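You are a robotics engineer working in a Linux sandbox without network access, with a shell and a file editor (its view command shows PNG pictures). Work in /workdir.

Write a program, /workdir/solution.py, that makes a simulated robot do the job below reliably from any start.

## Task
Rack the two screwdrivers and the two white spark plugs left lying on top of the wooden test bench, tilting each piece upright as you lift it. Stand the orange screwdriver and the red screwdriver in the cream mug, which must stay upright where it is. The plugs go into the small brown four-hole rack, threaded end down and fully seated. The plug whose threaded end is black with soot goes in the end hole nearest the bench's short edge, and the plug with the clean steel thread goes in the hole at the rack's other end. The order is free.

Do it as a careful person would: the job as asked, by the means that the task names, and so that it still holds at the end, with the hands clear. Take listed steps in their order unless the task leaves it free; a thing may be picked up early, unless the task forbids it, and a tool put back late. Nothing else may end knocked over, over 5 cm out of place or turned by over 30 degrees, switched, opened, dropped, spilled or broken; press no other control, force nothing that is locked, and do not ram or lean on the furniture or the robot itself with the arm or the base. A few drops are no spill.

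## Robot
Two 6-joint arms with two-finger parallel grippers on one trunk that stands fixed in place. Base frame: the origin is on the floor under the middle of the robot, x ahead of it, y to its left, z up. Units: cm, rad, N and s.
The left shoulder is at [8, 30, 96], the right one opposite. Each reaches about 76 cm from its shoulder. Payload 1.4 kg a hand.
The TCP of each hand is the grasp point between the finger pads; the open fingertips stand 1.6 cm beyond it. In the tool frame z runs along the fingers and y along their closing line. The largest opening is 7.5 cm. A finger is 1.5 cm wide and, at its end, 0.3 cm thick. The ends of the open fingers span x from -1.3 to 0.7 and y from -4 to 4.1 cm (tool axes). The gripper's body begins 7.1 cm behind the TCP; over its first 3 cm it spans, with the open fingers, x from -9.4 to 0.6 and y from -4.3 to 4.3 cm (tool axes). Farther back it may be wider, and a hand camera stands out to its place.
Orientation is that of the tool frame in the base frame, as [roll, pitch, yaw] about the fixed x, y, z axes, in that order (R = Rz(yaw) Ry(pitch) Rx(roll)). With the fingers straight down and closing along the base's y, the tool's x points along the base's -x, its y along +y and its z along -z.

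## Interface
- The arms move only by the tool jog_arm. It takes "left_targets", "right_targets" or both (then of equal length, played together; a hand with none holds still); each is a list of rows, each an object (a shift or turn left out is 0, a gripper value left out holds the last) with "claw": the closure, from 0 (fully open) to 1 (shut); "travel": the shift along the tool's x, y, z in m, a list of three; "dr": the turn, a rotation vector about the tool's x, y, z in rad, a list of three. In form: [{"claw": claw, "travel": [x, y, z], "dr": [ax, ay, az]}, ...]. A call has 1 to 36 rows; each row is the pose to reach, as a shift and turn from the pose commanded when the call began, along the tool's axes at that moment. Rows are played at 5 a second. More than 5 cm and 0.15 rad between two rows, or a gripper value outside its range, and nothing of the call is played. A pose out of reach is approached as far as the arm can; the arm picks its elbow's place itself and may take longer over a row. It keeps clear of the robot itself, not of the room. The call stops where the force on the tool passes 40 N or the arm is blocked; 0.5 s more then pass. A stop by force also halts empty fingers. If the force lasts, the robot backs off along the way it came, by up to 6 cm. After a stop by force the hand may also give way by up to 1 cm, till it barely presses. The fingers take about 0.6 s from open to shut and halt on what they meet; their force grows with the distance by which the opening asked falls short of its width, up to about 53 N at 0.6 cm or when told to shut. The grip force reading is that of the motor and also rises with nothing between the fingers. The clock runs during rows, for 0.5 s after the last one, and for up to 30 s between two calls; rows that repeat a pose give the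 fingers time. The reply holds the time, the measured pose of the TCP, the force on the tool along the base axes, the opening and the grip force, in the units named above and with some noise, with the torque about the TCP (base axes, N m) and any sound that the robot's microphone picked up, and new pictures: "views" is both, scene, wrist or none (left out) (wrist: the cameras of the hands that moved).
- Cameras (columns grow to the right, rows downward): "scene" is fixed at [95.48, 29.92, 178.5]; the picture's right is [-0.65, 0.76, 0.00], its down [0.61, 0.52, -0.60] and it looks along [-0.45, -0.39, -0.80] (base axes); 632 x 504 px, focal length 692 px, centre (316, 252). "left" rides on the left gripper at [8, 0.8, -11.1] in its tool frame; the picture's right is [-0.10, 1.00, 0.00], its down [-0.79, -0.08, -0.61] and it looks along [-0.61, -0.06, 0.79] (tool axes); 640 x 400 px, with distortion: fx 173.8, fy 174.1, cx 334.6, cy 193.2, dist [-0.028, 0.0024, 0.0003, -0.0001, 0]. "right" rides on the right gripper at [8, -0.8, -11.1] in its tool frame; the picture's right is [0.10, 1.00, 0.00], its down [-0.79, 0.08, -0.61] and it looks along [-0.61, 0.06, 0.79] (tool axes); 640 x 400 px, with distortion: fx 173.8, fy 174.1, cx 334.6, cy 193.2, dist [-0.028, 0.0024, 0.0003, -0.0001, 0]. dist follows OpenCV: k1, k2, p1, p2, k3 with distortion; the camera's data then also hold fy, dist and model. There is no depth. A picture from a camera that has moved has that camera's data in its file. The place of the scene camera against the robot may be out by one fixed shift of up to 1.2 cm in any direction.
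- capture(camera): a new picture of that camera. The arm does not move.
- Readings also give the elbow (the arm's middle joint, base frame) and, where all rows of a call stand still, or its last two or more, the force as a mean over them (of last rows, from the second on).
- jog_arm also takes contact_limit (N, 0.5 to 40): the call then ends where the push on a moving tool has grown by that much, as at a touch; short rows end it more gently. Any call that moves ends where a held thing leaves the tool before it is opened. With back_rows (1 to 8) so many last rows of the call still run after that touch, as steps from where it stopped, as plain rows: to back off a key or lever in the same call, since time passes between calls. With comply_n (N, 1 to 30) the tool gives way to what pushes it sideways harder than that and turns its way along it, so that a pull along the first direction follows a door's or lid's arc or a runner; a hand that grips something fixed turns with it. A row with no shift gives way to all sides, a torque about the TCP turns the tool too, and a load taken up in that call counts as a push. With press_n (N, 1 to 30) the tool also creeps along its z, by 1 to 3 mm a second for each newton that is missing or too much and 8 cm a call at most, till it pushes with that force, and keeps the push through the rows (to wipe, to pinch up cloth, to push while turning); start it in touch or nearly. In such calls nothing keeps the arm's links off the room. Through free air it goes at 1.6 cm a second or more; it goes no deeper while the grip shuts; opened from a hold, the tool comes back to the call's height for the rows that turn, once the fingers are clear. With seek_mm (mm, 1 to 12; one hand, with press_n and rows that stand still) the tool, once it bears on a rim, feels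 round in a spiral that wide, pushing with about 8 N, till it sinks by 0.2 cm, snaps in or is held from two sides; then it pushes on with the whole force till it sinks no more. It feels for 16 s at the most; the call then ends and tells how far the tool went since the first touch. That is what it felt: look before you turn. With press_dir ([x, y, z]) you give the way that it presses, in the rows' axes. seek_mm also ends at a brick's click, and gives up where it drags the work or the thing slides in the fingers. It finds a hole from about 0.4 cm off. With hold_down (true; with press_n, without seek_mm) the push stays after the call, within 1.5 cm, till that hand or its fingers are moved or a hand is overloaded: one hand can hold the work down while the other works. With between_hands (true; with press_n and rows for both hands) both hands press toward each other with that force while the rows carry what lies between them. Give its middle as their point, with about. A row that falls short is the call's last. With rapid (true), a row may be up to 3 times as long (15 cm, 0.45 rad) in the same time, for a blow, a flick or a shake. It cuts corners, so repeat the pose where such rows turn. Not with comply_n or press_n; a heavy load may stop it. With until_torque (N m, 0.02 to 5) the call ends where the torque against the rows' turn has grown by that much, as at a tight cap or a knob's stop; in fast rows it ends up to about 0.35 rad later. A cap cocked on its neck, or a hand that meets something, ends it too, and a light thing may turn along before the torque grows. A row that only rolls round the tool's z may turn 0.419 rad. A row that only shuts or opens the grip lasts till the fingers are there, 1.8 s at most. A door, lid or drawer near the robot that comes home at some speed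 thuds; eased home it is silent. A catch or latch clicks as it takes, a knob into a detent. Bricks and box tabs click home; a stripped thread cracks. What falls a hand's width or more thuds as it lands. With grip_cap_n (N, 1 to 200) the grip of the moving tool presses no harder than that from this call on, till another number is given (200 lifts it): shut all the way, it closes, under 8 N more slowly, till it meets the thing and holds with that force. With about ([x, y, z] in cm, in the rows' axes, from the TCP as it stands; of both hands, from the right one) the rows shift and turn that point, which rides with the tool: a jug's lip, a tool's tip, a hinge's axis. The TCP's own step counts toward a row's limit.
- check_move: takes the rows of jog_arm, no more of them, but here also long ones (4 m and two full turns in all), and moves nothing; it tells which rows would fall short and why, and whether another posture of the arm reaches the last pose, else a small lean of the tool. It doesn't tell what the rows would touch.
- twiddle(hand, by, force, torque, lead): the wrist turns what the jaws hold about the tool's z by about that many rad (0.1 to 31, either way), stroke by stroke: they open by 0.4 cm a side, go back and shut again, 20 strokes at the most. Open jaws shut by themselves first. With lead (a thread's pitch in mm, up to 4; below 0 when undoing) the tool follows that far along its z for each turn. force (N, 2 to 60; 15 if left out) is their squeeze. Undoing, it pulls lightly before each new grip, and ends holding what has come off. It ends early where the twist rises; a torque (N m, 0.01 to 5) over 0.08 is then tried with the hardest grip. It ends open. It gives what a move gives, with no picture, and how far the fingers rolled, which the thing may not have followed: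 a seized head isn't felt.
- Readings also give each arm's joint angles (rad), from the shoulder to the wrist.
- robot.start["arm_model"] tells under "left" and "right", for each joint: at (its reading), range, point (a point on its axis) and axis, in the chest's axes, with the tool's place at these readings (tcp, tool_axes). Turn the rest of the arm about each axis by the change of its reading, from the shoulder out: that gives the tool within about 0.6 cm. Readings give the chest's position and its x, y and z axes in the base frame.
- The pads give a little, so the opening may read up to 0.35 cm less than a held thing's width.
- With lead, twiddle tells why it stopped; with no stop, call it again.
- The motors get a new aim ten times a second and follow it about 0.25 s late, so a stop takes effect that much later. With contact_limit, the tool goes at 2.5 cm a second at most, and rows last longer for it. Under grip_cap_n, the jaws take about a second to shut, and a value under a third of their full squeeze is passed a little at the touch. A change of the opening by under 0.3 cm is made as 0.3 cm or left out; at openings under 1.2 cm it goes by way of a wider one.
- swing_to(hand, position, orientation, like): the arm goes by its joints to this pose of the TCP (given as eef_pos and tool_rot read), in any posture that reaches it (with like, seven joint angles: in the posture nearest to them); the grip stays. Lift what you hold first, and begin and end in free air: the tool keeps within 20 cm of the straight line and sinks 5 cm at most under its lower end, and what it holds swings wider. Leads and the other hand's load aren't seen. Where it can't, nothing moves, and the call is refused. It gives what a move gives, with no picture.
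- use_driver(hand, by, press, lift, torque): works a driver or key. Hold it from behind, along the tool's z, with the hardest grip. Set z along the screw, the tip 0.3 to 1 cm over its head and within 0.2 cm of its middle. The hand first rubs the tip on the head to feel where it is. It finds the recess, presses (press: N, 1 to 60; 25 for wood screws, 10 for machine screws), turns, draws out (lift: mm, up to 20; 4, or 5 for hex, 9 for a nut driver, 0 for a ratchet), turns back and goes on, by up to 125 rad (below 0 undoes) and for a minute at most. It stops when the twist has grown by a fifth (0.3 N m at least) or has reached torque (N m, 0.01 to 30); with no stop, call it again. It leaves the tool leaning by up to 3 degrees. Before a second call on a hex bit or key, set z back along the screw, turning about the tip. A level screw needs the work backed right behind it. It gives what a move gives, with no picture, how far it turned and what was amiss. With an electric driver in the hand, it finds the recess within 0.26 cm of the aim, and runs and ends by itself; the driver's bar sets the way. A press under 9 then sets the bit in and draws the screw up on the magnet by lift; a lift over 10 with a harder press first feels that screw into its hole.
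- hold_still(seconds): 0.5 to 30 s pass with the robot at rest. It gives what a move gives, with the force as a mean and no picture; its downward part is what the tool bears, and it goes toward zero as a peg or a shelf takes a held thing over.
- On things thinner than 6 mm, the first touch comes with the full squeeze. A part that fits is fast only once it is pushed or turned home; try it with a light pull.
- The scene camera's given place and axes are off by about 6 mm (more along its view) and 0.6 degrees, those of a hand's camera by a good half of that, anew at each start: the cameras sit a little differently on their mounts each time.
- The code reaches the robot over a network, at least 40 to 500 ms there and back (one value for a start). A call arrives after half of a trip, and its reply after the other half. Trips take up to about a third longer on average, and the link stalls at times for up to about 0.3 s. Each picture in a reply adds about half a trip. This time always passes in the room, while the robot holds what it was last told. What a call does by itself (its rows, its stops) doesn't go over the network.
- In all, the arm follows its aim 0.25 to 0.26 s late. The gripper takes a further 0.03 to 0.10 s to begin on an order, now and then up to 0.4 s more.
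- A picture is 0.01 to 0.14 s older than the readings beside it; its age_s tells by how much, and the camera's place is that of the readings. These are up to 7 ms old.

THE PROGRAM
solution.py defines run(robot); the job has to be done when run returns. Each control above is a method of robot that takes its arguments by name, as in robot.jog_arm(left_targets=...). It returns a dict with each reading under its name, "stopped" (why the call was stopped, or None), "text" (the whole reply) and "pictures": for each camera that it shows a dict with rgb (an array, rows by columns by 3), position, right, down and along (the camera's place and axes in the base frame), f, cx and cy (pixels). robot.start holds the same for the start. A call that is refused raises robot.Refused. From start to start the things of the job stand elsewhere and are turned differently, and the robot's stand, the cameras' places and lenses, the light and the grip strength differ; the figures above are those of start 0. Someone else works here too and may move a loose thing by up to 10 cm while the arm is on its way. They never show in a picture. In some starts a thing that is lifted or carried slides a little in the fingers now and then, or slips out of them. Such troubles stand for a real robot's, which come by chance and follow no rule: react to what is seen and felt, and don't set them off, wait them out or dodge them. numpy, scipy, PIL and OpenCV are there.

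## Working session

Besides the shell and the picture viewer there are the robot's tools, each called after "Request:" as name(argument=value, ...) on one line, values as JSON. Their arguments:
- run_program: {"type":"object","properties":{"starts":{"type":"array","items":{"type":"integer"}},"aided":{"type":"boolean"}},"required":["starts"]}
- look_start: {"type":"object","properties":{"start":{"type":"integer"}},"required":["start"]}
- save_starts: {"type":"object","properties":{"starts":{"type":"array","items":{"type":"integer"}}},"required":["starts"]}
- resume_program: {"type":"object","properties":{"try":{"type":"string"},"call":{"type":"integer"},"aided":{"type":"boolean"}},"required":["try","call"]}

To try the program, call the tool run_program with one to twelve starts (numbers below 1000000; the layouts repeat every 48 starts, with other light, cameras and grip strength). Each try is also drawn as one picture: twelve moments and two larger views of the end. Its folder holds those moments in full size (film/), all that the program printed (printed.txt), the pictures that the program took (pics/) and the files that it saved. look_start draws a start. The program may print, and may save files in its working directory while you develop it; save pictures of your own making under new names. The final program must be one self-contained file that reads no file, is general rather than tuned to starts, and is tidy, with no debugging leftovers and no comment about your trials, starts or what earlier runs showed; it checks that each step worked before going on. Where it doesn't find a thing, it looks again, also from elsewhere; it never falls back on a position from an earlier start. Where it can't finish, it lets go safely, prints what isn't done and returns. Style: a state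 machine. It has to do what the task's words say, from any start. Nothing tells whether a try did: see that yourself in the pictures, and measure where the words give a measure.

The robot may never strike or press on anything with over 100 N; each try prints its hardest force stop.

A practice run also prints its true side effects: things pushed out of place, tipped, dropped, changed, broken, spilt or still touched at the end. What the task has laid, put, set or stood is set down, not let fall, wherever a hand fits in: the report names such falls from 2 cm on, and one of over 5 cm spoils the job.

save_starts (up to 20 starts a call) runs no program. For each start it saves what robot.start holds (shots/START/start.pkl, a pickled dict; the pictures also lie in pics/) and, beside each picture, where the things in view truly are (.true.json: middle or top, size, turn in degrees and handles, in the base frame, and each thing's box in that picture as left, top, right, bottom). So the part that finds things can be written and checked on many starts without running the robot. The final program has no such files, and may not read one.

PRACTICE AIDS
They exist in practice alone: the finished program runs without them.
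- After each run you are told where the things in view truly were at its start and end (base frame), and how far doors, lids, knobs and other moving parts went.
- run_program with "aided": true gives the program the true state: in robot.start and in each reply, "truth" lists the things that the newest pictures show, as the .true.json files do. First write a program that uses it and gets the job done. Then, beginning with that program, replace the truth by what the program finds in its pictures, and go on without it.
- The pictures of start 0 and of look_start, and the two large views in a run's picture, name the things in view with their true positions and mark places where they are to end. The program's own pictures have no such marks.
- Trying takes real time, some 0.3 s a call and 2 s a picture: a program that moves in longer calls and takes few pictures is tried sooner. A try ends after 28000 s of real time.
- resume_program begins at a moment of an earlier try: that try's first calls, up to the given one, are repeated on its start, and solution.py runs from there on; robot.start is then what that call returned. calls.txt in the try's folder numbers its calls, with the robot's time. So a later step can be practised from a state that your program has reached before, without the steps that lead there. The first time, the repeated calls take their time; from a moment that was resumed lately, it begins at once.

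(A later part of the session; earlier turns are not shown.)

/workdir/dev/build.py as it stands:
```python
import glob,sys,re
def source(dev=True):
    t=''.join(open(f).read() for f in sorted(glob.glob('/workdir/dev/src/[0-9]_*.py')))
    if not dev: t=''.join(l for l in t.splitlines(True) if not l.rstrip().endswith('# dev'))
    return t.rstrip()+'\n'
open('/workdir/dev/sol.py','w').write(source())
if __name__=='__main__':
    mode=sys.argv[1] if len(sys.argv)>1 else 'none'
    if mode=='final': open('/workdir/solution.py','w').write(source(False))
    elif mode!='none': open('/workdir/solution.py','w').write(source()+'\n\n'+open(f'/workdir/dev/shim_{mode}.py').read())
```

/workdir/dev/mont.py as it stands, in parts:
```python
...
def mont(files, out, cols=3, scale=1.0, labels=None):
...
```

View /workdir/dev/m1.png

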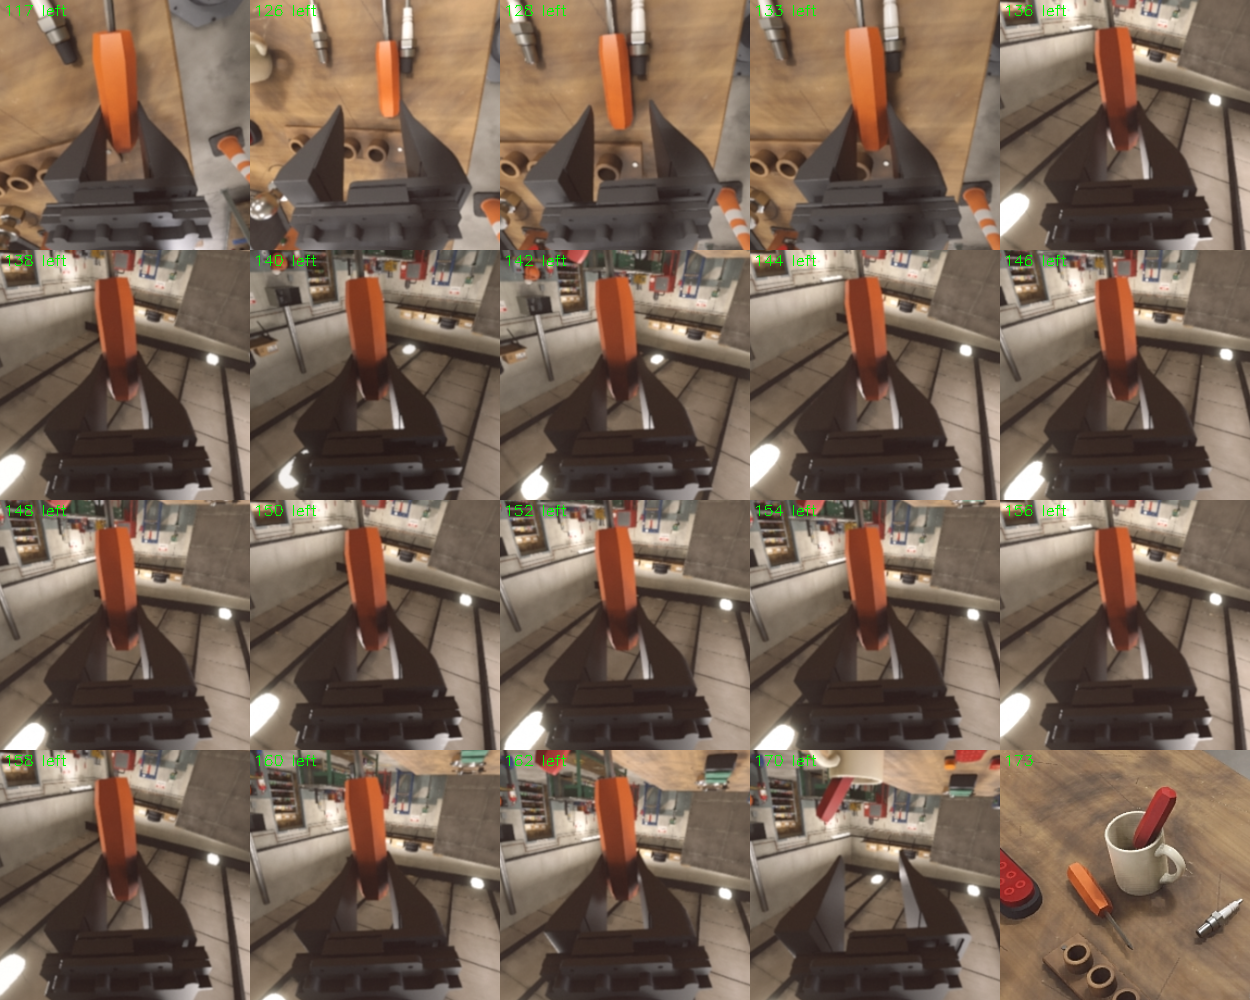

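```bash
cd /workdir/dev; python - <<'E'
import cv2,numpy as np
from mont import mont
d='/workdir/runs/018_start38/pics/'
ims=[];lab=[]
for n in (123,133,136,138,140,142,144,146,148,150,152,154,156,158,160,162,170,173):
    a=cv2.imread(d+'%03d_scene.png'%n)[130:370,80:320]
    ims.append(cv2.resize(a,(250,250)));lab.append('%d'%n)
mont(ims,'m1.png',5,1.0,lab)
E
sed -n 120,328p src/3_find.py; cat shim_dev.py
```

```text
def fit(shape, views, pose, pivot, spread, in_sight=0.55):
    """The pose near this one that the views bear out best, and its quality, for which that share has to be in sight."""
    spread = np.array(spread, float)
    free = np.flatnonzero(spread)
    views = [(view, shape.visible(view, pose)) for view in views if view.pixel_size(pose[:3, 3]) < 0.3]
    views = [(view, seen) for view, seen in views if seen.sum() > 0.25]
    if not views:
        return pose, 0.0

    def poses_for(draws):
        return varied(pose, pivot, draws @ np.diag(spread)[free])

    def score(draws):
        total = -0.02 * dot(draws, draws)
        for view, weight in views:
            looks, edges = shape.evidence(view, poses_for(draws), reach)
            total = total + (looks * (2.0 if reach else 0.5) + edges) @ weight
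        return total

    best = np.zeros(len(free))
    for reach, scale in ((0.4, 1.0), (0.0, 0.3)):
        best, _ = climb(score, best, np.full(len(free), scale), rounds=7, count=96)
    found = poses_for(best[None])[0]
    quality = sum(shape.quality(view, found, seen) * seen.sum() for view, seen in views)
    return found, quality / max(sum(seen.sum() for _, seen in views), in_sight)


def fit_held(shape, views, pose, pivot):
    """The pose of a piece between the fingers, which may have slid along them or along itself."""
    spread = np.array([0.6, 0.05, 0.6, 0.01, 0.03])
    views = [(view, shape.visible(view, pose) * (1 + np.abs(shape.outward))) for view in views]

    def score(draws, reach=0.0):
        total = -0.02 * dot(draws, draws)
        for view, weight in views:
            looks, edges = shape.evidence(view, varied(pose, pivot, draws * spread), reach)
            total = total + (looks * (shape.look == shape.colour) + edges) @ weight
        return total

    slides = np.stack(combinations(np.linspace(-3.6, 3.6, 25), [0], np.linspace(-3.6, 3.6, 37), [0], [0]), -1)
    best, _ = climb(score, slides[score(slides, 0.15).argmax()], [0.3, 1.0, 0.2, 1.0, 0.7], rounds=7, count=96)
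    return varied(pose, pivot, best[None] * spread)[0]


def fit_swung(shape, views, pose, slid, pivot):
    """The pose of a piece that has swung about the fingers' closing line, if that fits far better than a slide."""
    out, along, angle = combinations([0.0, 0.6], np.linspace(-1.0, 3.0, 9), np.radians(np.arange(-120, 121, 7.5)))
    poses = varied(pose, pivot, np.c_[out, np.zeros((len(out), 3)), angle])
    poses = shifted(poses, -along[:, None] * poses[:, :3, 2])
    fits = [fit(shape, views, guess, pivot, (0.4, 0.1, 0.4, 0.01, 0.1)) for guess in search(shape, views[0], poses, 4)]
    fits.append((slid, fit(shape, views, slid, pivot, (0.1, 0.1, 0.1, 0.01, 0.02))[1] + 0.27))
    note("swung", [quality for _, quality in fits])  # dev
    return max(fits, key=lambda found: found[1])[0]


def search(shape, view, poses, count):
    """The few of many poses that a view bears out best, no two of them alike."""
    if not len(poses):
        return []
    scores = shape.evidence(view, poses, 0.6)[0] @ shape.weight
    ends = carry(poses, np.outer([0, shape.parts[-1][1]], UP))
    chosen = []
    while len(chosen) < count and scores.max() > 0.1 * shape.weight.sum():
        best = np.argmax(scores)
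        chosen.append(poses[best])
        scores[length(ends - ends[best]).max(1) < 4] = 0
    return chosen


def rim_evidence(view, centres, inside, outside):
    """How much brighter a level rim is than what lies within and without, at points all round it."""
    outward = level(np.linspace(0, 2 * np.pi, 20, endpoint=False))
    middle = centres[..., None, :] + outward * (inside + outside) / 2
    normal = unit(np.cross(np.cross(UP, outward), view.camera.eye - middle))
    normal *= np.sign(dot(normal, outward))[..., None] * 1.1 * view.pixel_size(middle)[..., None]
    half = outward * (outside - inside) / 2

    def step(edge, across):
        return (sample(view.light, view.camera.project(edge - across))
                - sample(view.light, view.camera.project(edge + across)))

    return step(middle - half, -normal), step(middle + half, normal), middle


SLEEVE_BORE, SLEEVE_RADIUS, HOLE_PITCH = 1.2, 1.8, 5.0
HOLE_FLOOR, SLEEVE_TOP = BENCH + 1.2, BENCH + 3.6
HOLES = np.outer(np.arange(4) * HOLE_PITCH, [1.0, 0.0, 0.0])


def sleeve_evidence(view, centres):
    within, without, points = rim_evidence(view, centres, SLEEVE_BORE, SLEEVE_RADIUS)
    return np.tanh(within) + 0.3 * np.tanh(without), points


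def mug_evidence(view, centres):
    within, without, points = rim_evidence(view, centres, MUG_BORE, MUG_RADIUS)
    pale = sample(view.looks, view.camera.project(points))[..., CREAM]
    return (np.tanh(within / 0.25) + np.tanh(without / 0.25)) * (0.15 + 0.35 * pale), points


def fit_rims(evidence, views, centres_for, spread):
    """The parameters for which the views best bear out some rims, and how clear the faintest is (0 to 1)."""
    start = np.zeros(len(spread))
    seen = np.array([view.clear(evidence(view, centres_for(start[None]))[1]) for view in views])

    def scores(draws):
        return (np.array([evidence(view, centres_for(draws))[0] for view in views]) * seen).mean(-1)

    if seen.mean((1, 2, 3)).max() < 0.2:
        return start, 0.0
    best, _ = climb(lambda draws: scores(draws).sum((0, 2)), start, spread, rounds=9, count=96)
    return best, (scores(best[None]) / np.maximum(seen.mean(-1), 0.5)).max(0).min()


def fit_rack(views, rack):
    """Refine the rack's pose: its origin is the mouth of the hole nearest the robot's end of the bench."""
    def poses_for(draws):
        return rack @ pose_of(spin(2, draws[:, 2]), draws * [1, 1, 0])

    best, quality = fit_rims(sleeve_evidence, views, lambda draws: carry(poses_for(draws), HOLES), [0.4, 0.4, 0.016])
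    return poses_for(best[None])[0], quality


def fit_mug(views, rim, spread=0.6):
    """Refine the place of the middle of the mug's rim."""
    best, quality = fit_rims(mug_evidence, views, lambda draws: rim + (draws @ np.eye(2, 3))[:, None], [spread] * 2)
    return rim + best @ np.eye(2, 3), quality


def search_rack(view):
    centres = GRID[::2, ::2] + (SLEEVE_TOP - BENCH) * UP
    seen = view.camera.shows(centres)
    scores = np.zeros(seen.shape, np.float32)
    scores[seen] = sleeve_evidence(view, centres[seen])[0].mean(-1)
    scores = cv2.dilate(scores, np.ones((2, 2)))
    best = (-np.inf, None)
    for turn in np.radians(np.arange(-30, 31, 2)):
        row = np.array([sample(scores, cell_of(centres + hole * HOLE_PITCH * level(turn)) / 2) for hole in range(4)])
        total = row.mean(0) + row.min(0)
        if total.max() > best[0]:
            best = (total.max(), frame(centres.reshape(-1, 3)[total.argmax()], UP, level(turn)))
    return best[1]


def search_mug(view, centres):
    """The one of these places that looks most like the middle of the mug's rim."""
    around, down = combinations([-0.8, 0.0, 0.8], [1.5, 4.0, 6.5])
    facing = level(heading(view.camera.eye - centres)[:, None] + around)
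    wall = centres[:, None] + MUG_RADIUS * facing - down[:, None] * UP
    cream = sample(view.looks, view.camera.project(wall))[..., CREAM].mean(1) * view.camera.frames(centres)
    likely = cream >= 0.3 * cream.max()
    return centres[likely][(mug_evidence(view, centres[likely])[0].mean(-1) * (0.5 + cream[likely])).argmax()]


def colour_spots(view, look, height, size):
    """The places at that height where the view shows most of a colour, in a patch of about that size."""
    places = GRID[::2, ::2] + (height - BENCH) * UP
    strength = blur(sample(view.looks[..., look], view.camera.project(places)) * view.camera.frames(places),
                    size / (2 * CELL))
    peaks = (strength == cv2.dilate(strength, np.ones((5, 5)))) & (strength > 0.06)
    spots = places[peaks][np.argsort(-strength[peaks])]
    return spots[view.clear(spots) & (view.pixel_size(spots) < 0.26) & (unit(view.camera.eye - spots)[:, 2] > 0.35)]


def handle_points(rim, turn):
    return rim + HANDLE_ARC[:, :1] * level(turn)[..., None, :] + HANDLE_ARC[:, 1:] * UP


def handle_heading(views, rim):
    """Which way the mug's handle points."""
    turns = np.radians(np.arange(0, 360, 8))
    body = rim - np.outer([1.5, 4.0, 6.5], UP)
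    total = np.zeros(len(turns))
    for view in views:
        points = [handle_points(rim, turns + aside) for aside in (0, -0.35, 0.35)]
        sight = unit(points[0] - view.camera.eye)
        apart = (length(np.cross(sight[..., None, :], body - view.camera.eye)) > MUG_RADIUS + 0.4).all(-1)
        on, left, right = (sample(view.looks, view.camera.project(p))[..., CREAM] for p in points)
        total += ((on - 0.25 * (left + right) - 0.35) * apart * view.clear(points[0])).sum(1)
    return turns[np.argmax(total + 0.5 * (np.roll(total, 1) + np.roll(total, -1)))]


def shows_insulator(views, pose):
    """Whether the first view that has a plug's insulator in sight is pale and bright there."""
    points = carry(pose, np.outer([5.0, 5.7, 6.4], UP))
    for view in views:
        if view.clear(points).all():
            pixels = view.camera.project(points)
            return sample(view.looks, pixels)[:, METAL].mean() > 0.7 and sample(view.shade, pixels).mean() > 0.7
    return False


def thread_shade(view, pose):
    """How bright a plug's thread is beside its hexagon and insulator; None where it cannot be seen."""
    shades = []
    for low, high, radius in ((0.4, 1.5, 0.45), (2.2, 3.9, 0.6), (4.6, 6.2, 0.35)):
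        heights, across = combinations(np.linspace(low, high, 6), np.linspace(-radius, radius, 7))
        points = carry(pose, np.outer(heights, UP))
        toward = unit(view.camera.eye - points)
        side = unit(np.cross(pose[:3, 2], toward))
        points += across[:, None] * side + radius * np.cross(side, pose[:3, 2])
        if view.clear(points).mean() < 0.8 or abs(toward[0] @ pose[:3, 2]) > 0.8:
            return None
        shades.append(np.log(sample(view.shade, view.camera.project(points))[:, 1].mean() + 0.02))
    return shades[0] - (shades[1] + shades[2]) / 2


import sys as _sys, time as _time, traceback as _tb
_sys.path.insert(0, '/workdir/dev')
from log import Rec as _Rec
np.set_printoptions(suppress=True, linewidth=220, precision=2, legacy='1.25')
_S = {'n': 0, 'rec': None, 'f': None, 't0': _time.process_time()}
def _fmt(a):
    if isinstance(a, (float, np.floating)): return '%.2f' % a
    if isinstance(a, (list, tuple)): return '[' + ' '.join(_fmt(x) for x in a) + ']'
    return str(a)
def note(*a):
    if _S['f'] is None: _S['f'] = open('notes.txt', 'w')
    _S['f'].write('%d ' % (_S['rec'].n if _S['rec'] else 0) + ' '.join(_fmt(x) for x in a) + '\n'); _S['f'].flush()
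def snapshot(job, views):
    b = job.bench; ims = []
    for v in views[:2]:
        im = np.ascontiguousarray(np.clip(v.camera.rgb, 0, 255).astype(np.uint8)[..., ::-1]); k = 2
        im = cv2.resize(im, None, fx=k, fy=k, interpolation=cv2.INTER_CUBIC)
        def dots(P, col):
            for p in v.camera.project(P[v.camera.frames(P)]): cv2.circle(im, tuple(np.round(p * k + 0.5).astype(int)), 1, col, -1)
        ring = level(np.linspace(0, 6.283, 16))
        if b.rack is not None:
            for h in carry(b.rack, HOLES): dots(h + SLEEVE_BORE * ring, (255, 255, 0))
        if b.rim is not None:
            dots(b.rim + MUG_RADIUS * ring, (255, 0, 0)); dots(b.rim + np.outer([5, 6, 7], level(b.handle)) - 2 * UP, (255, 0, 0))
        for p in b.pieces:
            if p.pose is not None: dots(p.shape.outline(p.pose[None], v.camera.eye)[0][0], (255, 0, 255) if p.hole == 0 else (0, 255, 0))
        ims.append(im)
    n = _S['rec'].n
    import os; os.makedirs('snap', exist_ok=True)
    for v, im in zip(views, ims): cv2.imwrite('snap/%03d_%s.jpg' % (n, v.camera.name), im, [cv2.IMWRITE_JPEG_QUALITY, 85])
    _S['rec'].note('state', {'rack': b.rack, 'rim': b.rim, 'handle': b.handle, 'held': b.held and b.held.name, 'hold': job.hold,
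        'pieces': [(p.name, p.pose, p.placed) for p in b.pieces], 'wood': job.wood,
        'views': [(v.camera.name, v.camera.pose, v.blockers) for v in views]})
    note('cpu', _time.process_time() - _S['t0'], [(p.name[:3], None if p.pose is None else np.round(p.pose[:3, 3], 1), p.placed) for p in b.pieces])
def run(robot):
    _S['rec'] = _Rec(robot)
    try: Job(_S['rec']).run()
    except Exception: print(_tb.format_exc()[-900:])
```

View /workdir/dev/m1.png

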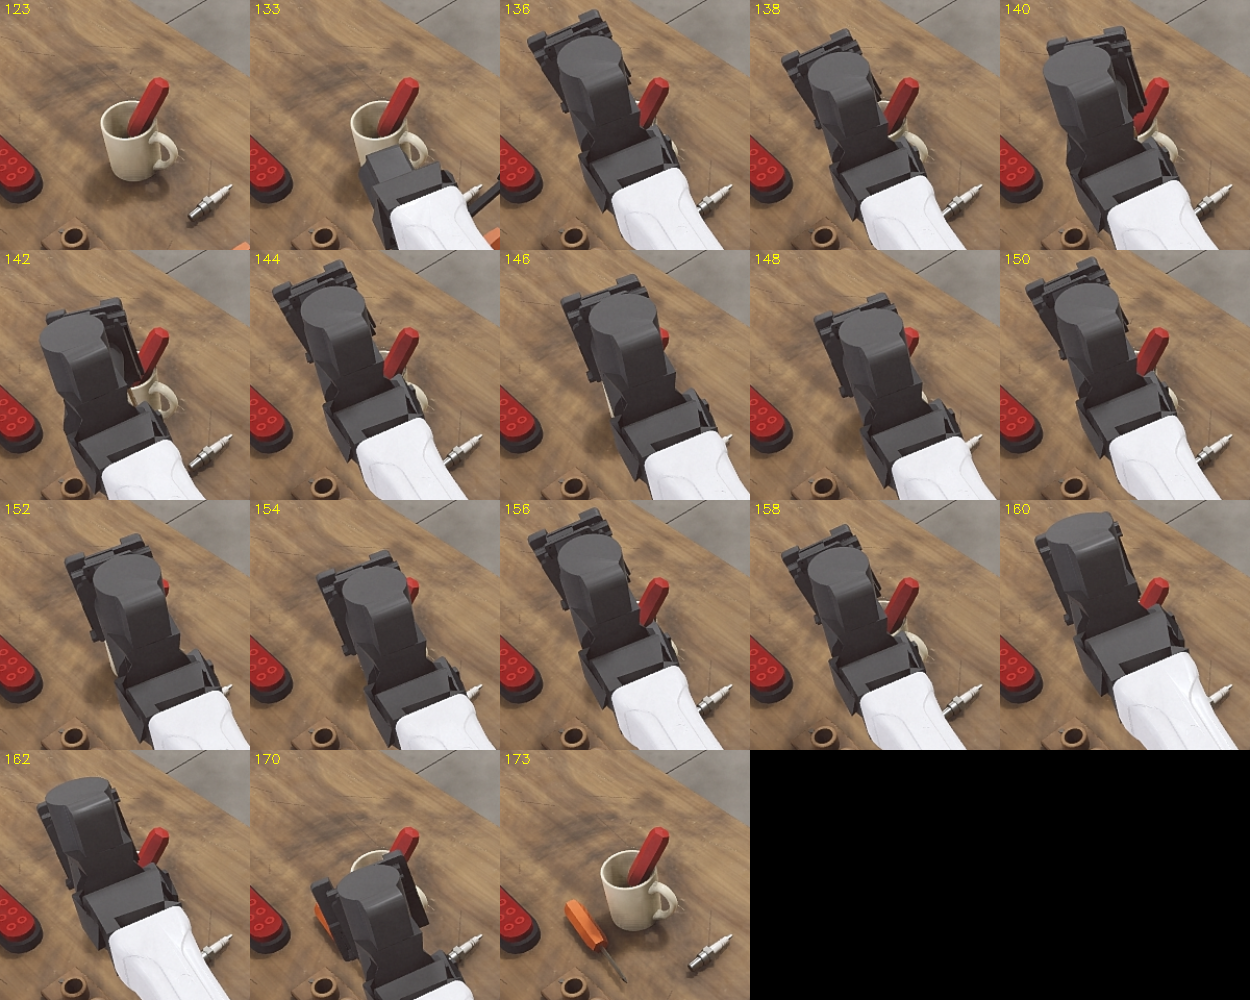

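```bash
cd /workdir/dev; cp /workdir/solution.py /workdir/dev/solution_run018.py; python - <<'E'
import glob,re,numpy as np
for f in sorted(glob.glob('/workdir/runs/01[3-7]*/notes.txt')):
    prev=None; out=[]
    for l in open(f):
        m=re.match(r'(\d+) mug \[(.*?)\] \[(.*?)\]',l)
        if m:
            p=np.array(m.group(2).split(),float); q=np.array(m.group(3).split(),float)
            if q.max()>0.2:
                if prev is not None and np.linalg.norm(p-prev)>0.7: out.append('%s:%.1f q=%s'%(m.group(1),np.linalg.norm(p-prev),q))
                prev=p
    if out: print(f.split('/')[3],out)
E
python build.py dev
```

```text
013_start21 ['164:0.8 q=[0.45 0.15 0.53]', '167:0.8 q=[0.51 0.08 0.67]']
013_start23 ['43:0.9 q=[0.31 0.09 0.1 ]', '54:0.9 q=[0.79 0.77 0.89]']
```

Request:
run_program(starts=[38], aided=true)

```text
start 38: the program ran to its end; ended at 424 s after 184 calls; force stops 0; side effects: none; picture: runs/019_start38/film.png
truly, at the start (base frame, cm): spare spark plug middle [62.0, -1.0, 87.0], turned 1.0 degrees; fourth plug rack hole top [69.5, 17.0, 87.2], turned 0.0 degrees; short screwdriver middle [54.6, -6.5, 87.3], turned 88.0 degrees; mug middle [74.4, 0.7, 90.7], turned -162.0 degrees; short screwdriver middle [61.7, -17.2, 87.3], turned -139.0 degrees; fouled spark plug middle [50.0, 0.9, 87.0], turned 0.0 degrees; first plug rack hole top [54.5, 17.0, 87.2], turned 0.0 degrees; plug tester power switch middle [64.0, 35.9, 90.0], turned to -0.0 degrees (shut 0.0, open 50.0); plug tester spark button middle [72.0, 37.2, 91.2], slid to -0.0 (shut 0.0, open 0.5); hitch ball middle [77.0, 28.0, 91.4], turned 0.0 degrees
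truly, at the end (base frame, cm): spare spark plug middle [69.7, 17.2, 91.3], turned -10.0 degrees; fourth plug rack hole top [69.5, 17.0, 87.2], turned 0.0 degrees; short screwdriver middle [76.4, 3.1, 94.4], turned 59.0 degrees; mug middle [74.2, 0.8, 90.7], turned -159.0 degrees; short screwdriver middle [74.9, 0.5, 94.2], turned 154.0 degrees; fouled spark plug middle [54.4, 16.9, 91.3], turned 123.0 degrees; first plug rack hole top [54.5, 17.0, 87.2], turned 0.0 degrees; plug tester power switch middle [64.0, 35.9, 90.0], turned to -0.0 degrees (shut 0.0, open 50.0)
truly, parts that move: plug tester power switch turns from 0 (shut) to 50 (open) degrees: -0 at the start, -0 to -0 on the way, -0 at the end; plug tester spark button slides from 0 (shut) to 5 (open) mm: -0 at the start, -0 to -0 on the way, -0 at the end; plug tester blast button slides from 0 (shut) to 5 (open) mm: -0 at the start, -0 to -0 on the way, -0 at the end; test bench spark plug drawer slides from 0 (shut) to 359 (open) mm: 0 at the start, 0 to 0 on the way, 0 at the end; lamp tester power switch turns from 0 (shut) to 50 (open) degrees: -0 at the start, -0 to -0 on the way, -0 at the end; lamp tester circuit dial turns from 0 (shut) to 135 (open) degrees: 0 at the start, 0 to 0 on the way, 0 at the end
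All four pieces are in place.
```

```bash
cd /workdir/dev; cat ../runs/018_start38/pics/136_left.json; cat ../runs/018_start38/pics/136_scene.json; sed -n 1,110p src/2_calibration.py; grep -n "mug" ../runs/019_start38/notes.txt | head -50
```

```text
{"position": [62.71, 10.74, 105.49], "right": [0.4004, 0.9091, -0.1151], "down": [-0.5598, 0.3421, 0.7547], "along": [0.7255, -0.2378, 0.6459], "f": 173.8, "cx": 334.6, "cy": 193.2, "fy": 174.1, "dist": [-0.028, 0.0024, 0.0003, -0.0001, 0], "model": "radial", "age_s": 0.022}{"position": [14.47, 39.18, 166.93], "right": [-0.7069, -0.7073, 0.0], "down": [-0.5045, 0.5042, -0.7009], "along": [0.4958, -0.4954, -0.7133], "f": 677.9, "cx": 316.0, "cy": 252.0, "age_s": 0.052}# ----------------------------------------------------------------------------------------------
# Cameras and their calibration
# ----------------------------------------------------------------------------------------------

class Camera:
    """A picture with the lens and the pose it was taken from."""

    def __init__(self, name, picture):
        self.name, self.rgb = name, np.asarray(picture["rgb"])[..., :3].astype(np.float32)
        self.pose = frame(np.array(picture["position"], float), np.array(picture["along"], float),
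                          np.array(picture["right"], float))
        self.focal = np.array([picture["f"], picture.get("fy", picture["f"])], float)
        self.centre = np.array([picture["cx"], picture["cy"]], float)
        self.distortion = np.array(picture.get("dist", np.zeros(5)), float)

    @property
    def eye(self):
        return self.pose[:3, 3]

    def at(self, pose):
        moved = copy.copy(self)
        moved.pose = pose
        return moved

    def distort(self, flat):
        k1, k2, p1, p2, k3 = self.distortion
        r2 = dot(flat, flat)[..., None]
        tangential = np.array([p2, p1])
        return flat * (1 + r2 * (k1 + r2 * (k2 + r2 * k3)) + 2 * dot(flat, tangential)[..., None]) + r2 * tangential

    def project(self, points):
        local = (points - self.eye) @ self.pose[:3, :3]
        flat = np.clip(local[..., :2] / np.maximum(local[..., 2:], 1e-3), -3, 3)
        return self.distort(flat) * self.focal + self.centre

    def rays(self, pixels):
        seen = (np.asarray(pixels, float) - self.centre) / self.focal
        flat = seen
        for _ in range(8):
            flat = flat + seen - self.distort(flat)
        return np.concatenate([flat, np.ones_like(flat[..., :1])], -1) @ self.pose[:3, :3].T

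    def on_plane(self, pixels, height):
        rays = self.rays(pixels)
        return self.eye + rays * (height - self.eye[2]) / np.minimum(rays[..., 2:], -1e-3)

    def frames(self, points):
        """Which points fall within the picture."""
        pixels = self.project(points)
        inside = ((pixels > 1) & (pixels < np.array(self.rgb.shape[1::-1]) - 2)).all(-1)
        return inside & (unit(points - self.eye) @ self.pose[:3, 2] > 0.4)

    def shows(self, points):
        """Which points fall within the picture and well clear of the camera's own hand."""
        across, down = np.moveaxis((self.project(points) - self.centre) / self.focal, -1, 0)
        hand = (down > -0.2) & (np.abs(across) < np.minimum(0.55 + 0.9 * down, 0.85))
        return self.frames(points) & ~(hand & (self.name != "scene"))


def unblocked(eye, points, spheres):
    """Which points have none of these spheres between them and the eye."""
    centres = spheres[:, :3] - eye
    nearest = unit(points - eye) @ centres.T
    along = np.clip(nearest, 0, length(points - eye)[..., None])
    return (dot(centres, centres) - 2 * along * nearest + along ** 2 > spheres[:, 3] ** 2).all(-1)


def blur(image, sigma):
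    return cv2.GaussianBlur(image, (0, 0), sigma)


def sample(image, pixels):
    """Image values at (column, row) positions of any array shape."""
    flat = np.asarray(pixels, np.float32).reshape(-1, 2)
    padded = np.resize(flat, (-(-len(flat) // 1024), 1024, 2))
    values = cv2.remap(image, padded, None, cv2.INTER_LINEAR)
    return values.reshape((-1,) + image.shape[2:])[:len(flat)].reshape(np.shape(pixels)[:-1] + image.shape[2:])


CELL = 0.2
GRID = np.stack(combinations(np.arange(30, 100, CELL), np.arange(-55, 40, CELL), [BENCH]), -1)
GRID = GRID.reshape(round(70 / CELL), -1, 3)
GRAIN_BANDS = ((0.8, 3.0), (0.4, 1.5), (0.17, 0.8))
GRAIN_WEIGHTS = np.array([(0.6, 1.0), (1.0, 0.8), (1.0, 0.3)])


def cell_of(points):
    """The (column, row) of places in images laid over GRID."""
    return (points[..., 1::-1] - GRID[0, 0, 1::-1]) / CELL


def grain(camera, blockers=NOTHING):
    """The wood's pattern in brightness and hue, and its weight, over GRID; from coarse to fine."""
    pixels = camera.project(GRID)
    distance = length(GRID - camera.eye)
    depth = (GRID - camera.eye) @ camera.pose[:3, 2]
    footprint = distance * np.abs(depth) / (camera.eye[2] - BENCH) / camera.focal[0] + 1e-6
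    soften = np.clip(CELL / footprint / 3 - 0.3, 0, 1)[..., None].astype(np.float32)
    top = sample(camera.rgb, pixels) * (1 - soften) + sample(blur(camera.rgb, 1.3), pixels) * soften
    logs = np.log(top + 4)
    light, smooth = logs.mean(2), blur(logs, 1.0)
    warm, yellow = smooth[..., 0] - smooth[..., 1], smooth[..., 1] - smooth[..., 2]
    wood = camera.shows(GRID) & (top.max(2) < 250) & (smooth.mean(2) > 3.6)
    wood &= (warm > 0.08) & (warm < 0.5) & (yellow > 0.08) & (yellow < 0.65)
    wood[wood] = unblocked(camera.eye, GRID[wood], blockers)
    edges = np.hypot(*np.gradient(blur(light, 0.8))) > 0.075
    wood &= cv2.dilate(edges.astype(np.uint8), np.ones((5, 5))) == 0
    wood = cv2.morphologyEx(wood.astype(np.uint8), cv2.MORPH_OPEN, np.ones((7, 7)))
    wood = cv2.erode(wood, np.ones((3, 3))).astype(np.float32)
    channels = np.dstack([light, logs[..., 0] - logs[..., 2]])
5:28 mug [75.38  0.78 95.5 ] [0.88 0.89 0.88]
12:29 mug [75.38  0.76 95.5 ] [0.89 0.99]
22:32 mug [75.36  0.73 95.5 ] [0.88 0.88 0.98]
26:34 mug [75.36  0.75 95.5 ] [0.89 0.89 0.99]
34:39 mug [75.37  0.74 95.5 ] [0.89 0.89 0.99]
41:42 mug [75.37  0.77 95.5 ] [0.87 0.03 0.97]
47:44 mug [75.37  0.76 95.5 ] [0.84 0.04 0.98]
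58:52 mug [75.41  0.87 95.5 ] [0.74 0.74 0.84]
62:55 mug [75.4   0.79 95.5 ] [0.86 0.90]
72:58 mug [75.4   0.79 95.5 ] [0.85 0.81 0.95]
76:60 mug [75.41  0.8  95.5 ] [0.86 0.06 0.96]
85:66 mug [75.4   0.79 95.5 ] [0.86 0.09 0.96]
92:68 mug [75.41  0.77 95.5 ] [0.85 0.76 0.95]
98:70 mug [75.41  0.79 95.5 ] [0.86 0.13 0.96]
108:77 mug [75.41  0.79 95.5 ] [0.85 0.23 0.96]
112:80 mug [75.41  0.79 95.5 ] [0.85 0.95]
122:83 mug [75.4   0.78 95.5 ] [0.75 0.70 0.85]
126:85 mug [75.4  0.8 95.5] [0.86 0.14 0.96]
134:89 mug [75.41  0.79 95.5 ] [0.86 0.11 0.96]
141:92 mug [75.31  0.53 95.5 ] [0.43 0.11 0.62]
147:94 mug [75.26  0.59 95.5 ] [0.00 0.14 0.50]
159:103 mug [75.22  0.66 95.5 ] [0.12 0.32 0.43]
163:106 mug [75.1   0.83 95.5 ] [0.72 0.84]
173:109 mug [75.06  0.8  95.5 ] [0.64 0.64 0.81]
178:111 mug [75.05  0.79 95.5 ] [0.70 0.14 0.79]
187:115 mug [75.09  0.83 95.5 ] [0.73 0.07 0.84]
194:118 mug [75.09  0.82 95.5 ] [0.71 0.66 0.83]
200:120 mug [75.09  0.83 95.5 ] [0.72 0.14 0.84]
214:131 mug [75.12  0.87 95.5 ] [0.72 0.11 0.83]
219:134 mug [75.11  0.85 95.5 ] [0.72 0.76]
229:137 mug [74.99  0.75 95.5 ] [0.71 0.68 0.77]
234:139 mug [75.09  0.81 95.5 ] [0.71 0.79 0.83]
243:144 mug [75.1   0.81 95.5 ] [0.71 0.64 0.82]
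250:146 mug [75.1   0.84 95.5 ] [0.72 0.65 0.83]
256:148 mug [75.1   0.84 95.5 ] [0.72 0.22 0.84]
266:155 mug [75.09  0.82 95.5 ] [0.71 0.16 0.83]
271:158 mug [75.09  0.84 95.5 ] [0.71 0.83]
281:162 mug [75.1   0.83 95.5 ] [0.72 0.10 0.91]
286:164 mug [75.1   0.83 95.5 ] [0.72 0.09 0.91]
295:168 mug [75.1   0.83 95.5 ] [0.72 0.02 0.91]
302:171 mug [75.09  0.83 95.5 ] [0.71 0.56 0.91]
309:174 mug [75.1   0.83 95.5 ] [0.73 0.08 0.91]
319:181 mug [75.1   0.83 95.5 ] [0.71 0.06 0.91]
324:184 mug [75.09  0.83 95.5 ] [0.71 0.91]
```

```bash
cd /workdir/dev; sed -n 110,354p src/2_calibration.py; cat replay.py; cat t_stand.py | head -40
```

```text
    channels = np.dstack([light, logs[..., 0] - logs[..., 2]])

    def mean(values, width):
        return blur(values * wood[..., None], width / CELL) / (blur(wood, width / CELL)[..., None] + 1e-4)

    layers = []
    for fine, coarse in GRAIN_BANDS:
        band = (mean(channels, fine) - mean(channels, coarse)) * wood[..., None]
        band = np.clip(band / np.sqrt(mean(band * band, 2.5 * coarse) + 0.004 ** 2), -2.5, 2.5)
        weight = wood * np.clip(1.5 - footprint / (3.5 * fine), 0, 1)
        layers.append(np.dstack([band, weight]).astype(np.float32))
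    return layers


def nudged(pose, step):
    """Camera poses after a small turn about the eye and a shift, both along the base axes."""
    return pose_of(turn_of(step[..., :3]) @ pose[..., :3, :3], pose[..., :3, 3] + step[..., 3:])


def nudge_between(start, end):
    return np.concatenate([rotvec_of(end[..., :3, :3] @ start[:3, :3].T), end[..., :3, 3] - start[:3, 3]], -1)


class BenchMap:
    """The wood grain as the scene camera shows it; hand cameras find their pose against it."""

    def __init__(self, camera):
        self.camera = camera
        self.layers = []
        for layer in grain(camera):
            inner = cv2.erode((layer[..., 2] > 0).astype(np.uint8), np.ones((3, 3)))[..., None]
            slopes = np.dstack(np.gradient(layer[..., :2], CELL, axis=(0, 1))) * inner
            self.layers.append((layer, slopes.astype(np.float32)))
        self.place(camera.pose)

    def place(self, scene_pose):
        """Take a better pose of the scene camera into account."""
        corners = GRID[[0, 0, -1, -1], [0, -1, 0, -1]]
        cells = cell_of(self.camera.on_plane(self.camera.at(scene_pose).project(corners), BENCH))
        self.warp = cv2.getPerspectiveTransform(corners[:, :2].astype(np.float32), cells.astype(np.float32))
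        self.eye = scene_pose[:3, 3]

    def compare(self, band, patch, poses, with_scene=False):
        """For each pose: the correlation, its significance and the normal equations for a nudge."""
        rays, seen, weight, share = patch
        rays = rays @ np.swapaxes(poses[:, :3, :3], 1, 2)
        rays *= (BENCH - poses[:, None, 2:3, 3]) / np.minimum(rays[..., 2:], -0.3)
        points = poses[:, None, :3, 3] + rays
        cells = cv2.perspectiveTransform(np.ascontiguousarray(points[..., :2]), self.warp)
        known, slopes = (sample(image, cells) for image in self.layers[band])
        weight = (weight * known[..., 2] * share)[..., None] * GRAIN_WEIGHTS[band]
        known = known[..., :2]
        match = (weight * seen * known).sum((1, 2)) / np.sqrt(
            (weight * seen ** 2).sum((1, 2)) * (weight * known ** 2).sum((1, 2)) + 1e-9)

        def sensitivity(ray):
            gx, gy = slopes[..., :2], slopes[..., 2:]
            gz = -(gx * ray[..., 0:1] + gy * ray[..., 1:2]) / np.minimum(ray[..., 2:], -1e-3)
            slope = np.stack([gx, gy, gz], -1)
            return np.concatenate([np.cross(ray[:, :, None], slope), slope], -1).reshape(len(poses), -1, 6)

        jacobian = sensitivity(rays)
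        if with_scene:
            jacobian = np.concatenate([jacobian, -sensitivity(points - self.eye)], -1)
        gain = np.clip(match, 0.3, 1)[:, None, None]
        error = (seen - gain * known).reshape(len(poses), -1, 1)
        weighted = jacobian * (weight.reshape(error.shape) / (1 + error ** 2 / 4))
        information = 0.8 * gain * np.swapaxes(weighted, 1, 2) @ jacobian
        return match, match * np.sqrt(weight.sum((1, 2))), information, (weighted * error).sum(1)

    @staticmethod
    def patch(camera, layers, band, count):
        """Some of the wood that a camera sees: its rays, pattern, weights and independent share."""
        values = layers[band].reshape(-1, 3)
        usable = np.flatnonzero(values[:, 2] > 0.2)
        if len(usable) < 400:
            return None
        chosen = np.random.default_rng(0).choice(usable, min(count, len(usable)), replace=False)
        rays = (GRID.reshape(-1, 3)[chosen] - camera.eye) @ camera.pose[:3, :3]
        share = len(usable) * (CELL / (5 * GRAIN_BANDS[band][0])) ** 2 / len(chosen)
        return rays, values[chosen, :2], values[chosen, 2], share

    def locate(self, camera, covariance, blockers, significant):
        """The pose that fits a picture and what it tells of both cameras' nudges; None if none fits."""
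        prior = np.linalg.inv(covariance)
        lost = np.trace(covariance[:3, :3]) > 0.03 ** 2
        steps = np.random.default_rng(1).multivariate_normal(np.zeros(6), covariance, 60 if lost else 8)
        steps[0] = 0
        poses = nudged(camera.pose, steps)
        layers, laid_from = grain(camera, blockers), camera
        for band, count, keep in ((0, 500, 14), (1, 1500, 4), (2, 4000, 1), (2, 8000, 1))[0 if lost else 1:]:
            if lost and len(poses) == 1:
                laid_from = camera.at(poses[0])
                layers = grain(laid_from, blockers)
            patch = self.patch(laid_from, layers, band, count)
            if patch is None:
                return None
            for _ in range(8):
                _, significance, information, pull = self.compare(band, patch, poses)
                off = nudge_between(camera.pose, poses)
                poses = nudged(poses, np.linalg.solve(information + prior, (pull - off @ prior)[..., None])[..., 0])
            poses = poses[np.argsort(dot(off @ prior, off) - significance * np.abs(significance))[:keep]]
        match, significance, information, pull = self.compare(2, patch, poses, with_scene=True)
        self.last = (match[0], significance[0])  # dev
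        if match[0] < 0.42 or significance[0] < significant:
            return None
        return poses[0], information[0], pull[0]


FINGER_BACK = np.array([(0.56, 4.06, 1.48), (0.55, 4.13, 1.17), (0.54, 4.33, 0.15), (0.53, 4.50, -0.88),
                        (0.51, 4.89, -1.91), (0.50, 5.35, -2.94), (0.49, 5.80, -3.97), (0.47, 6.24, -4.99)])
FINGER_BELLY = np.array([(-0.86, 3.86, 1.48), (-1.19, 3.86, 1.07), (-2.00, 3.86, 0.25), (-2.67, 3.86, -0.78),
                         (-3.36, 3.86, -1.81), (-3.99, 3.86, -2.83)])


def finger_shift(camera, light):
    """How far a hand camera sits from its stated place, told by the outline of the open fingers.

    The camera's pose is in the tool frame, and light is the log brightness with the bench behind.
    """
    def contrast(shifts):
        total = 0
        for mirror, (edge, outward) in itertools.product((1, -1), ((FINGER_BACK, 1), (FINGER_BELLY, -1))):
            corners = camera.project(edge * [1, mirror, 1] - shifts[:, None])
            steps = np.diff(corners, axis=1)
            normals = unit(steps)[..., ::-1] * [1, -1] * mirror * outward
            for part in (0.17, 0.5, 0.83):
                pixels = corners[:, :-1] + part * steps
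                total = total + (sample(image, pixels + normals) - sample(image, pixels - normals)).sum(1)
        return total

    shift = np.zeros(3)
    for sigma, spread in ((2.0, 0.4), (0.7, 0.1)):
        image = blur(light, sigma)
        shift, _ = climb(contrast, shift, [spread] * 3, count=240)
    return shift


class Calibration:
    """A Kalman filter for the scene camera's pose and for what the arms' readings leave out."""

    PARTS = {"offset": [0.03] * 6, "sag": [0.012] * 6, "play": [0.003] * 6,
             "camera turn": [0.006] * 3, "camera shift": [0.35] * 3, "base shift": [0.15] * 3}
    SCENE_SPREAD = [0.008] * 3 + [1.0] * 3
    PICTURE_NOISE = np.diag([0.001] * 3 + [0.04] * 3 + [0.0] * 6) ** 2
    FAR_OFF = np.diag([0.04] * 3 + [1.0] * 3) ** 2

    def __init__(self, scene, mounts):
        self.map, self.mounts = BenchMap(scene), mounts
        spread, self.index = list(self.SCENE_SPREAD), {}
        for side, (part, sigmas) in itertools.product(SIDES, self.PARTS.items()):
            self.index[side, part] = np.arange(len(sigmas)) + len(spread)
            spread += sigmas
        self.state, self.covariance = np.zeros(len(spread)), np.diag(spread) ** 2
        self.seen_at = {side: np.zeros(6) for side in SIDES}

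    def part(self, side, name):
        return self.state[self.index[side, name]]

    def scene_pose(self):
        return nudged(self.map.camera.pose, self.state[:6])

    def freeze_scene(self):
        """Keep the scene camera's pose from now on, so that places once measured stay valid."""
        self.absorb(np.eye(6, len(self.state)), np.diag(1e4 / np.diag(self.covariance)[:6]), np.zeros(6))

    def play_left(self, side, q):
        """The share of the joints' play that still holds this far from the last picture."""
        return np.exp(-length(q - self.seen_at[side]) / 0.8)

    def joint_error(self, side, q):
        return (self.part(side, "offset") + self.part(side, "sag") * joint_load(side, q)
                + self.part(side, "play") * self.play_left(side, q)[..., None])

    def chain(self, side, q):
        """The true chain of an arm whose joints read q."""
        tool, points, axes = chain(side, q + self.joint_error(side, q))
        shift = self.part(side, "base shift")
        return shifted(tool, shift), points + shift, axes

    def joints(self, side, pose):
        """What the joints read when the tool truly has this pose."""
        true = solve(side, shifted(pose, -self.part(side, "base shift")))
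        q = true - self.joint_error(side, true - self.part(side, "offset"))
        return np.where(true[..., 2:3] > ELBOW_BEND + 0.1, q, true)

    def camera_pose(self, side, q):
        """A hand camera's true pose, and how a change of the state would nudge it."""
        tool, points, axes = self.chain(side, q)
        mount = np.concatenate([self.part(side, "camera turn"), self.part(side, "camera shift")])
        pose = tool @ nudged(self.mounts[side], mount)
        joints = np.hstack([axes, np.cross(axes, pose[:3, 3] - points)]).T
        turned, nothing = tool[:3, :3], np.zeros((3, 3))
        effects = {"offset": joints, "sag": joints * joint_load(side, q), "play": joints,
                   "camera turn": np.vstack([turned, nothing]), "camera shift": np.vstack([nothing, turned]),
                   "base shift": np.vstack([nothing, np.eye(3)])}
        jacobian = np.zeros((6, len(self.state)))
        for part, effect in effects.items():
            jacobian[:, self.index[side, part]] = effect
        return pose, jacobian

    def absorb(self, jacobian, information, pull):
        spread = self.covariance @ jacobian.T
        gain = spread @ np.linalg.inv(np.eye(len(pull)) + information @ jacobian @ spread)
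        self.state = self.state + gain @ pull
        self.covariance = self.covariance - gain @ information @ spread.T
        self.covariance = (self.covariance + self.covariance.T) / 2

    def see_fingers(self, cameras):
        side = cameras[0].name
        light = np.mean([np.log(camera.rgb[..., 0] + 20) for camera in cameras], 0)
        shift = finger_shift(cameras[0].at(self.mounts[side]), light)
        jacobian = np.zeros((3, len(self.state)))
        jacobian[:, self.index[side, "camera shift"]] = np.eye(3)
        jacobian[:, self.index[side, "camera turn"]] = skew(self.mounts[side][:3, 3] + UP)
        information = np.eye(3) / 0.05 ** 2
        self.absorb(jacobian, information, information @ (shift - jacobian @ self.state))

    def see_bench(self, camera, q, blockers=NOTHING):
        """Learn from a hand camera's picture taken at readings q; tells whether the grain matched."""
        side = camera.name
        play, kept = self.index[side, "play"], self.play_left(side, q)
        self.state[play] *= kept
        self.covariance[play] *= kept
        self.covariance[:, play] *= kept
        self.covariance[play, play] += (1 - kept ** 2) * np.square(self.PARTS["play"])
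        self.seen_at[side] = q
        expected, jacobian = self.camera_pose(side, q)
        doubt = jacobian @ self.covariance @ jacobian.T + self.PICTURE_NOISE[:6, :6] + self.covariance[:6, :6]
        found = (self.map.locate(camera.at(expected), 2 * doubt, blockers, 6)
                 or self.map.locate(camera.at(expected), 2 * doubt + self.FAR_OFF, blockers, 14))
        if found is None:
            return False
        pose, information, pull = found
        off = nudge_between(expected, pose)
        self.innovation = off  # dev
        if off @ np.linalg.solve(doubt, off) > 30:
            self.covariance[play, play] += max(0.012, length(off[:3])) ** 2
        pull = pull + information[:, :6] @ off
        soften = np.linalg.inv(np.eye(12) + information @ self.PICTURE_NOISE)
        self.absorb(np.vstack([jacobian, np.eye(6, len(self.state))]), soften @ information, soften @ pull)
        self.map.place(self.scene_pose())
        return True


"""Replays the calibration of a logged run with the current code."""
from an import *
import sol
sol.note=lambda *a: None
def q_of(rep,side): return np.delete(np.array(rep[side+'_joint angles'],float),2)
def calibrate(r,upto,hook=None):
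    L=load(rundir(r)+'/log.pkl'); start=L[0][2]
    calls=[e for e in L[1:] if not e[0].startswith('note')]
    cal=None; taken={'right':[],'left':[]}; frozen=False
    for n,(name,a,rep) in enumerate(calls,1):
        if n>upto: break
        P=rep.get('pictures',{})
        if cal is None and 'scene' in P:
            cal=Calibration(Camera('scene',P['scene']),{s:camera_mount(start,s) for s in SIDES}); continue
        for s in SIDES:
            if s in P:
                c=Camera(s,P[s]); q=q_of(rep,s)
                if not frozen:
                    taken[s].append((c,q))
                    if len(taken[s])==5:
                        cal.see_fingers([c for c,_ in taken[s]])
                        for c,q in taken[s]: cal.see_bench(c,q)
                        if s=='left': cal.freeze_scene(); frozen=True
                else:
                    if hook: hook(n,cal,c,q,rep)
                    cal.see_bench(c,q)
    return cal,calls
import sys; sys.path.insert(0,'/workdir/dev')
from an import *
import sol
sol.note=lambda *a: None
def views_of(st,rep):
    views=[]
    for nm,pose,bl in st['views']:
        if nm in rep.get('pictures',{}):
            v=View(Camera(nm,rep['pictures'][nm]).at(pose),st['wood'][nm]); v.blockers=bl; views.append(v)
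    return views
def bench_of(st):
    b=Bench(); b.rack=st['rack']; b.rim=st['rim']; b.handle=st['handle']
    for p,(k,pose,pl) in zip(b.pieces,st['pieces']): p.pose=pose; p.placed=pl; p.tries=1
    return b
if __name__=='__main__':
  for r in sys.argv[1:]:
    S,C=states(r); last=None
    for n,(st,rep) in S.items():
        if len(st['views'])!=1 or st['held']: continue
        T=[t for t in rep['truth'] if 'screw' in t['name']]
        key=str([np.round(t['centre']) for t in T])
        if key==last: continue
        last=key
        b=bench_of(st); views=views_of(st,rep); out=[]
        for p in b.pieces[:2]:
            vs=b.hiding(views,p.name)
            st_=[b.refine(p,vs,q) for q in search(p.shape,vs[0],b.standing_poses(p),2)]
            ly=search(p.shape,vs[0],b.lying_poses(p,vs[0]),2); ly+=[reversed_pose(p.kind,q) for q in ly]
            ly=[b.refine(p,vs,q) for q in ly]
            sb=max(st_,key=lambda f:f[1],default=(None,0))
            out.append('%s %s stand %.2f (seen %.2f raw %.2f) lie %.2f'%(p.name[:3],'IN ' if p.placed else '   ',sb[1],0 if sb[0] is None else p.shape.visible(vs[0],sb[0]).sum(),0 if sb[0] is None else p.shape.quality(vs[0],sb[0],p.shape.visible(vs[0],sb[0])),max([f[1] for f in ly],default=0)))
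        print(r,n,sum(t['centre'][2]>90 for t in T),' | '.join(out))
```

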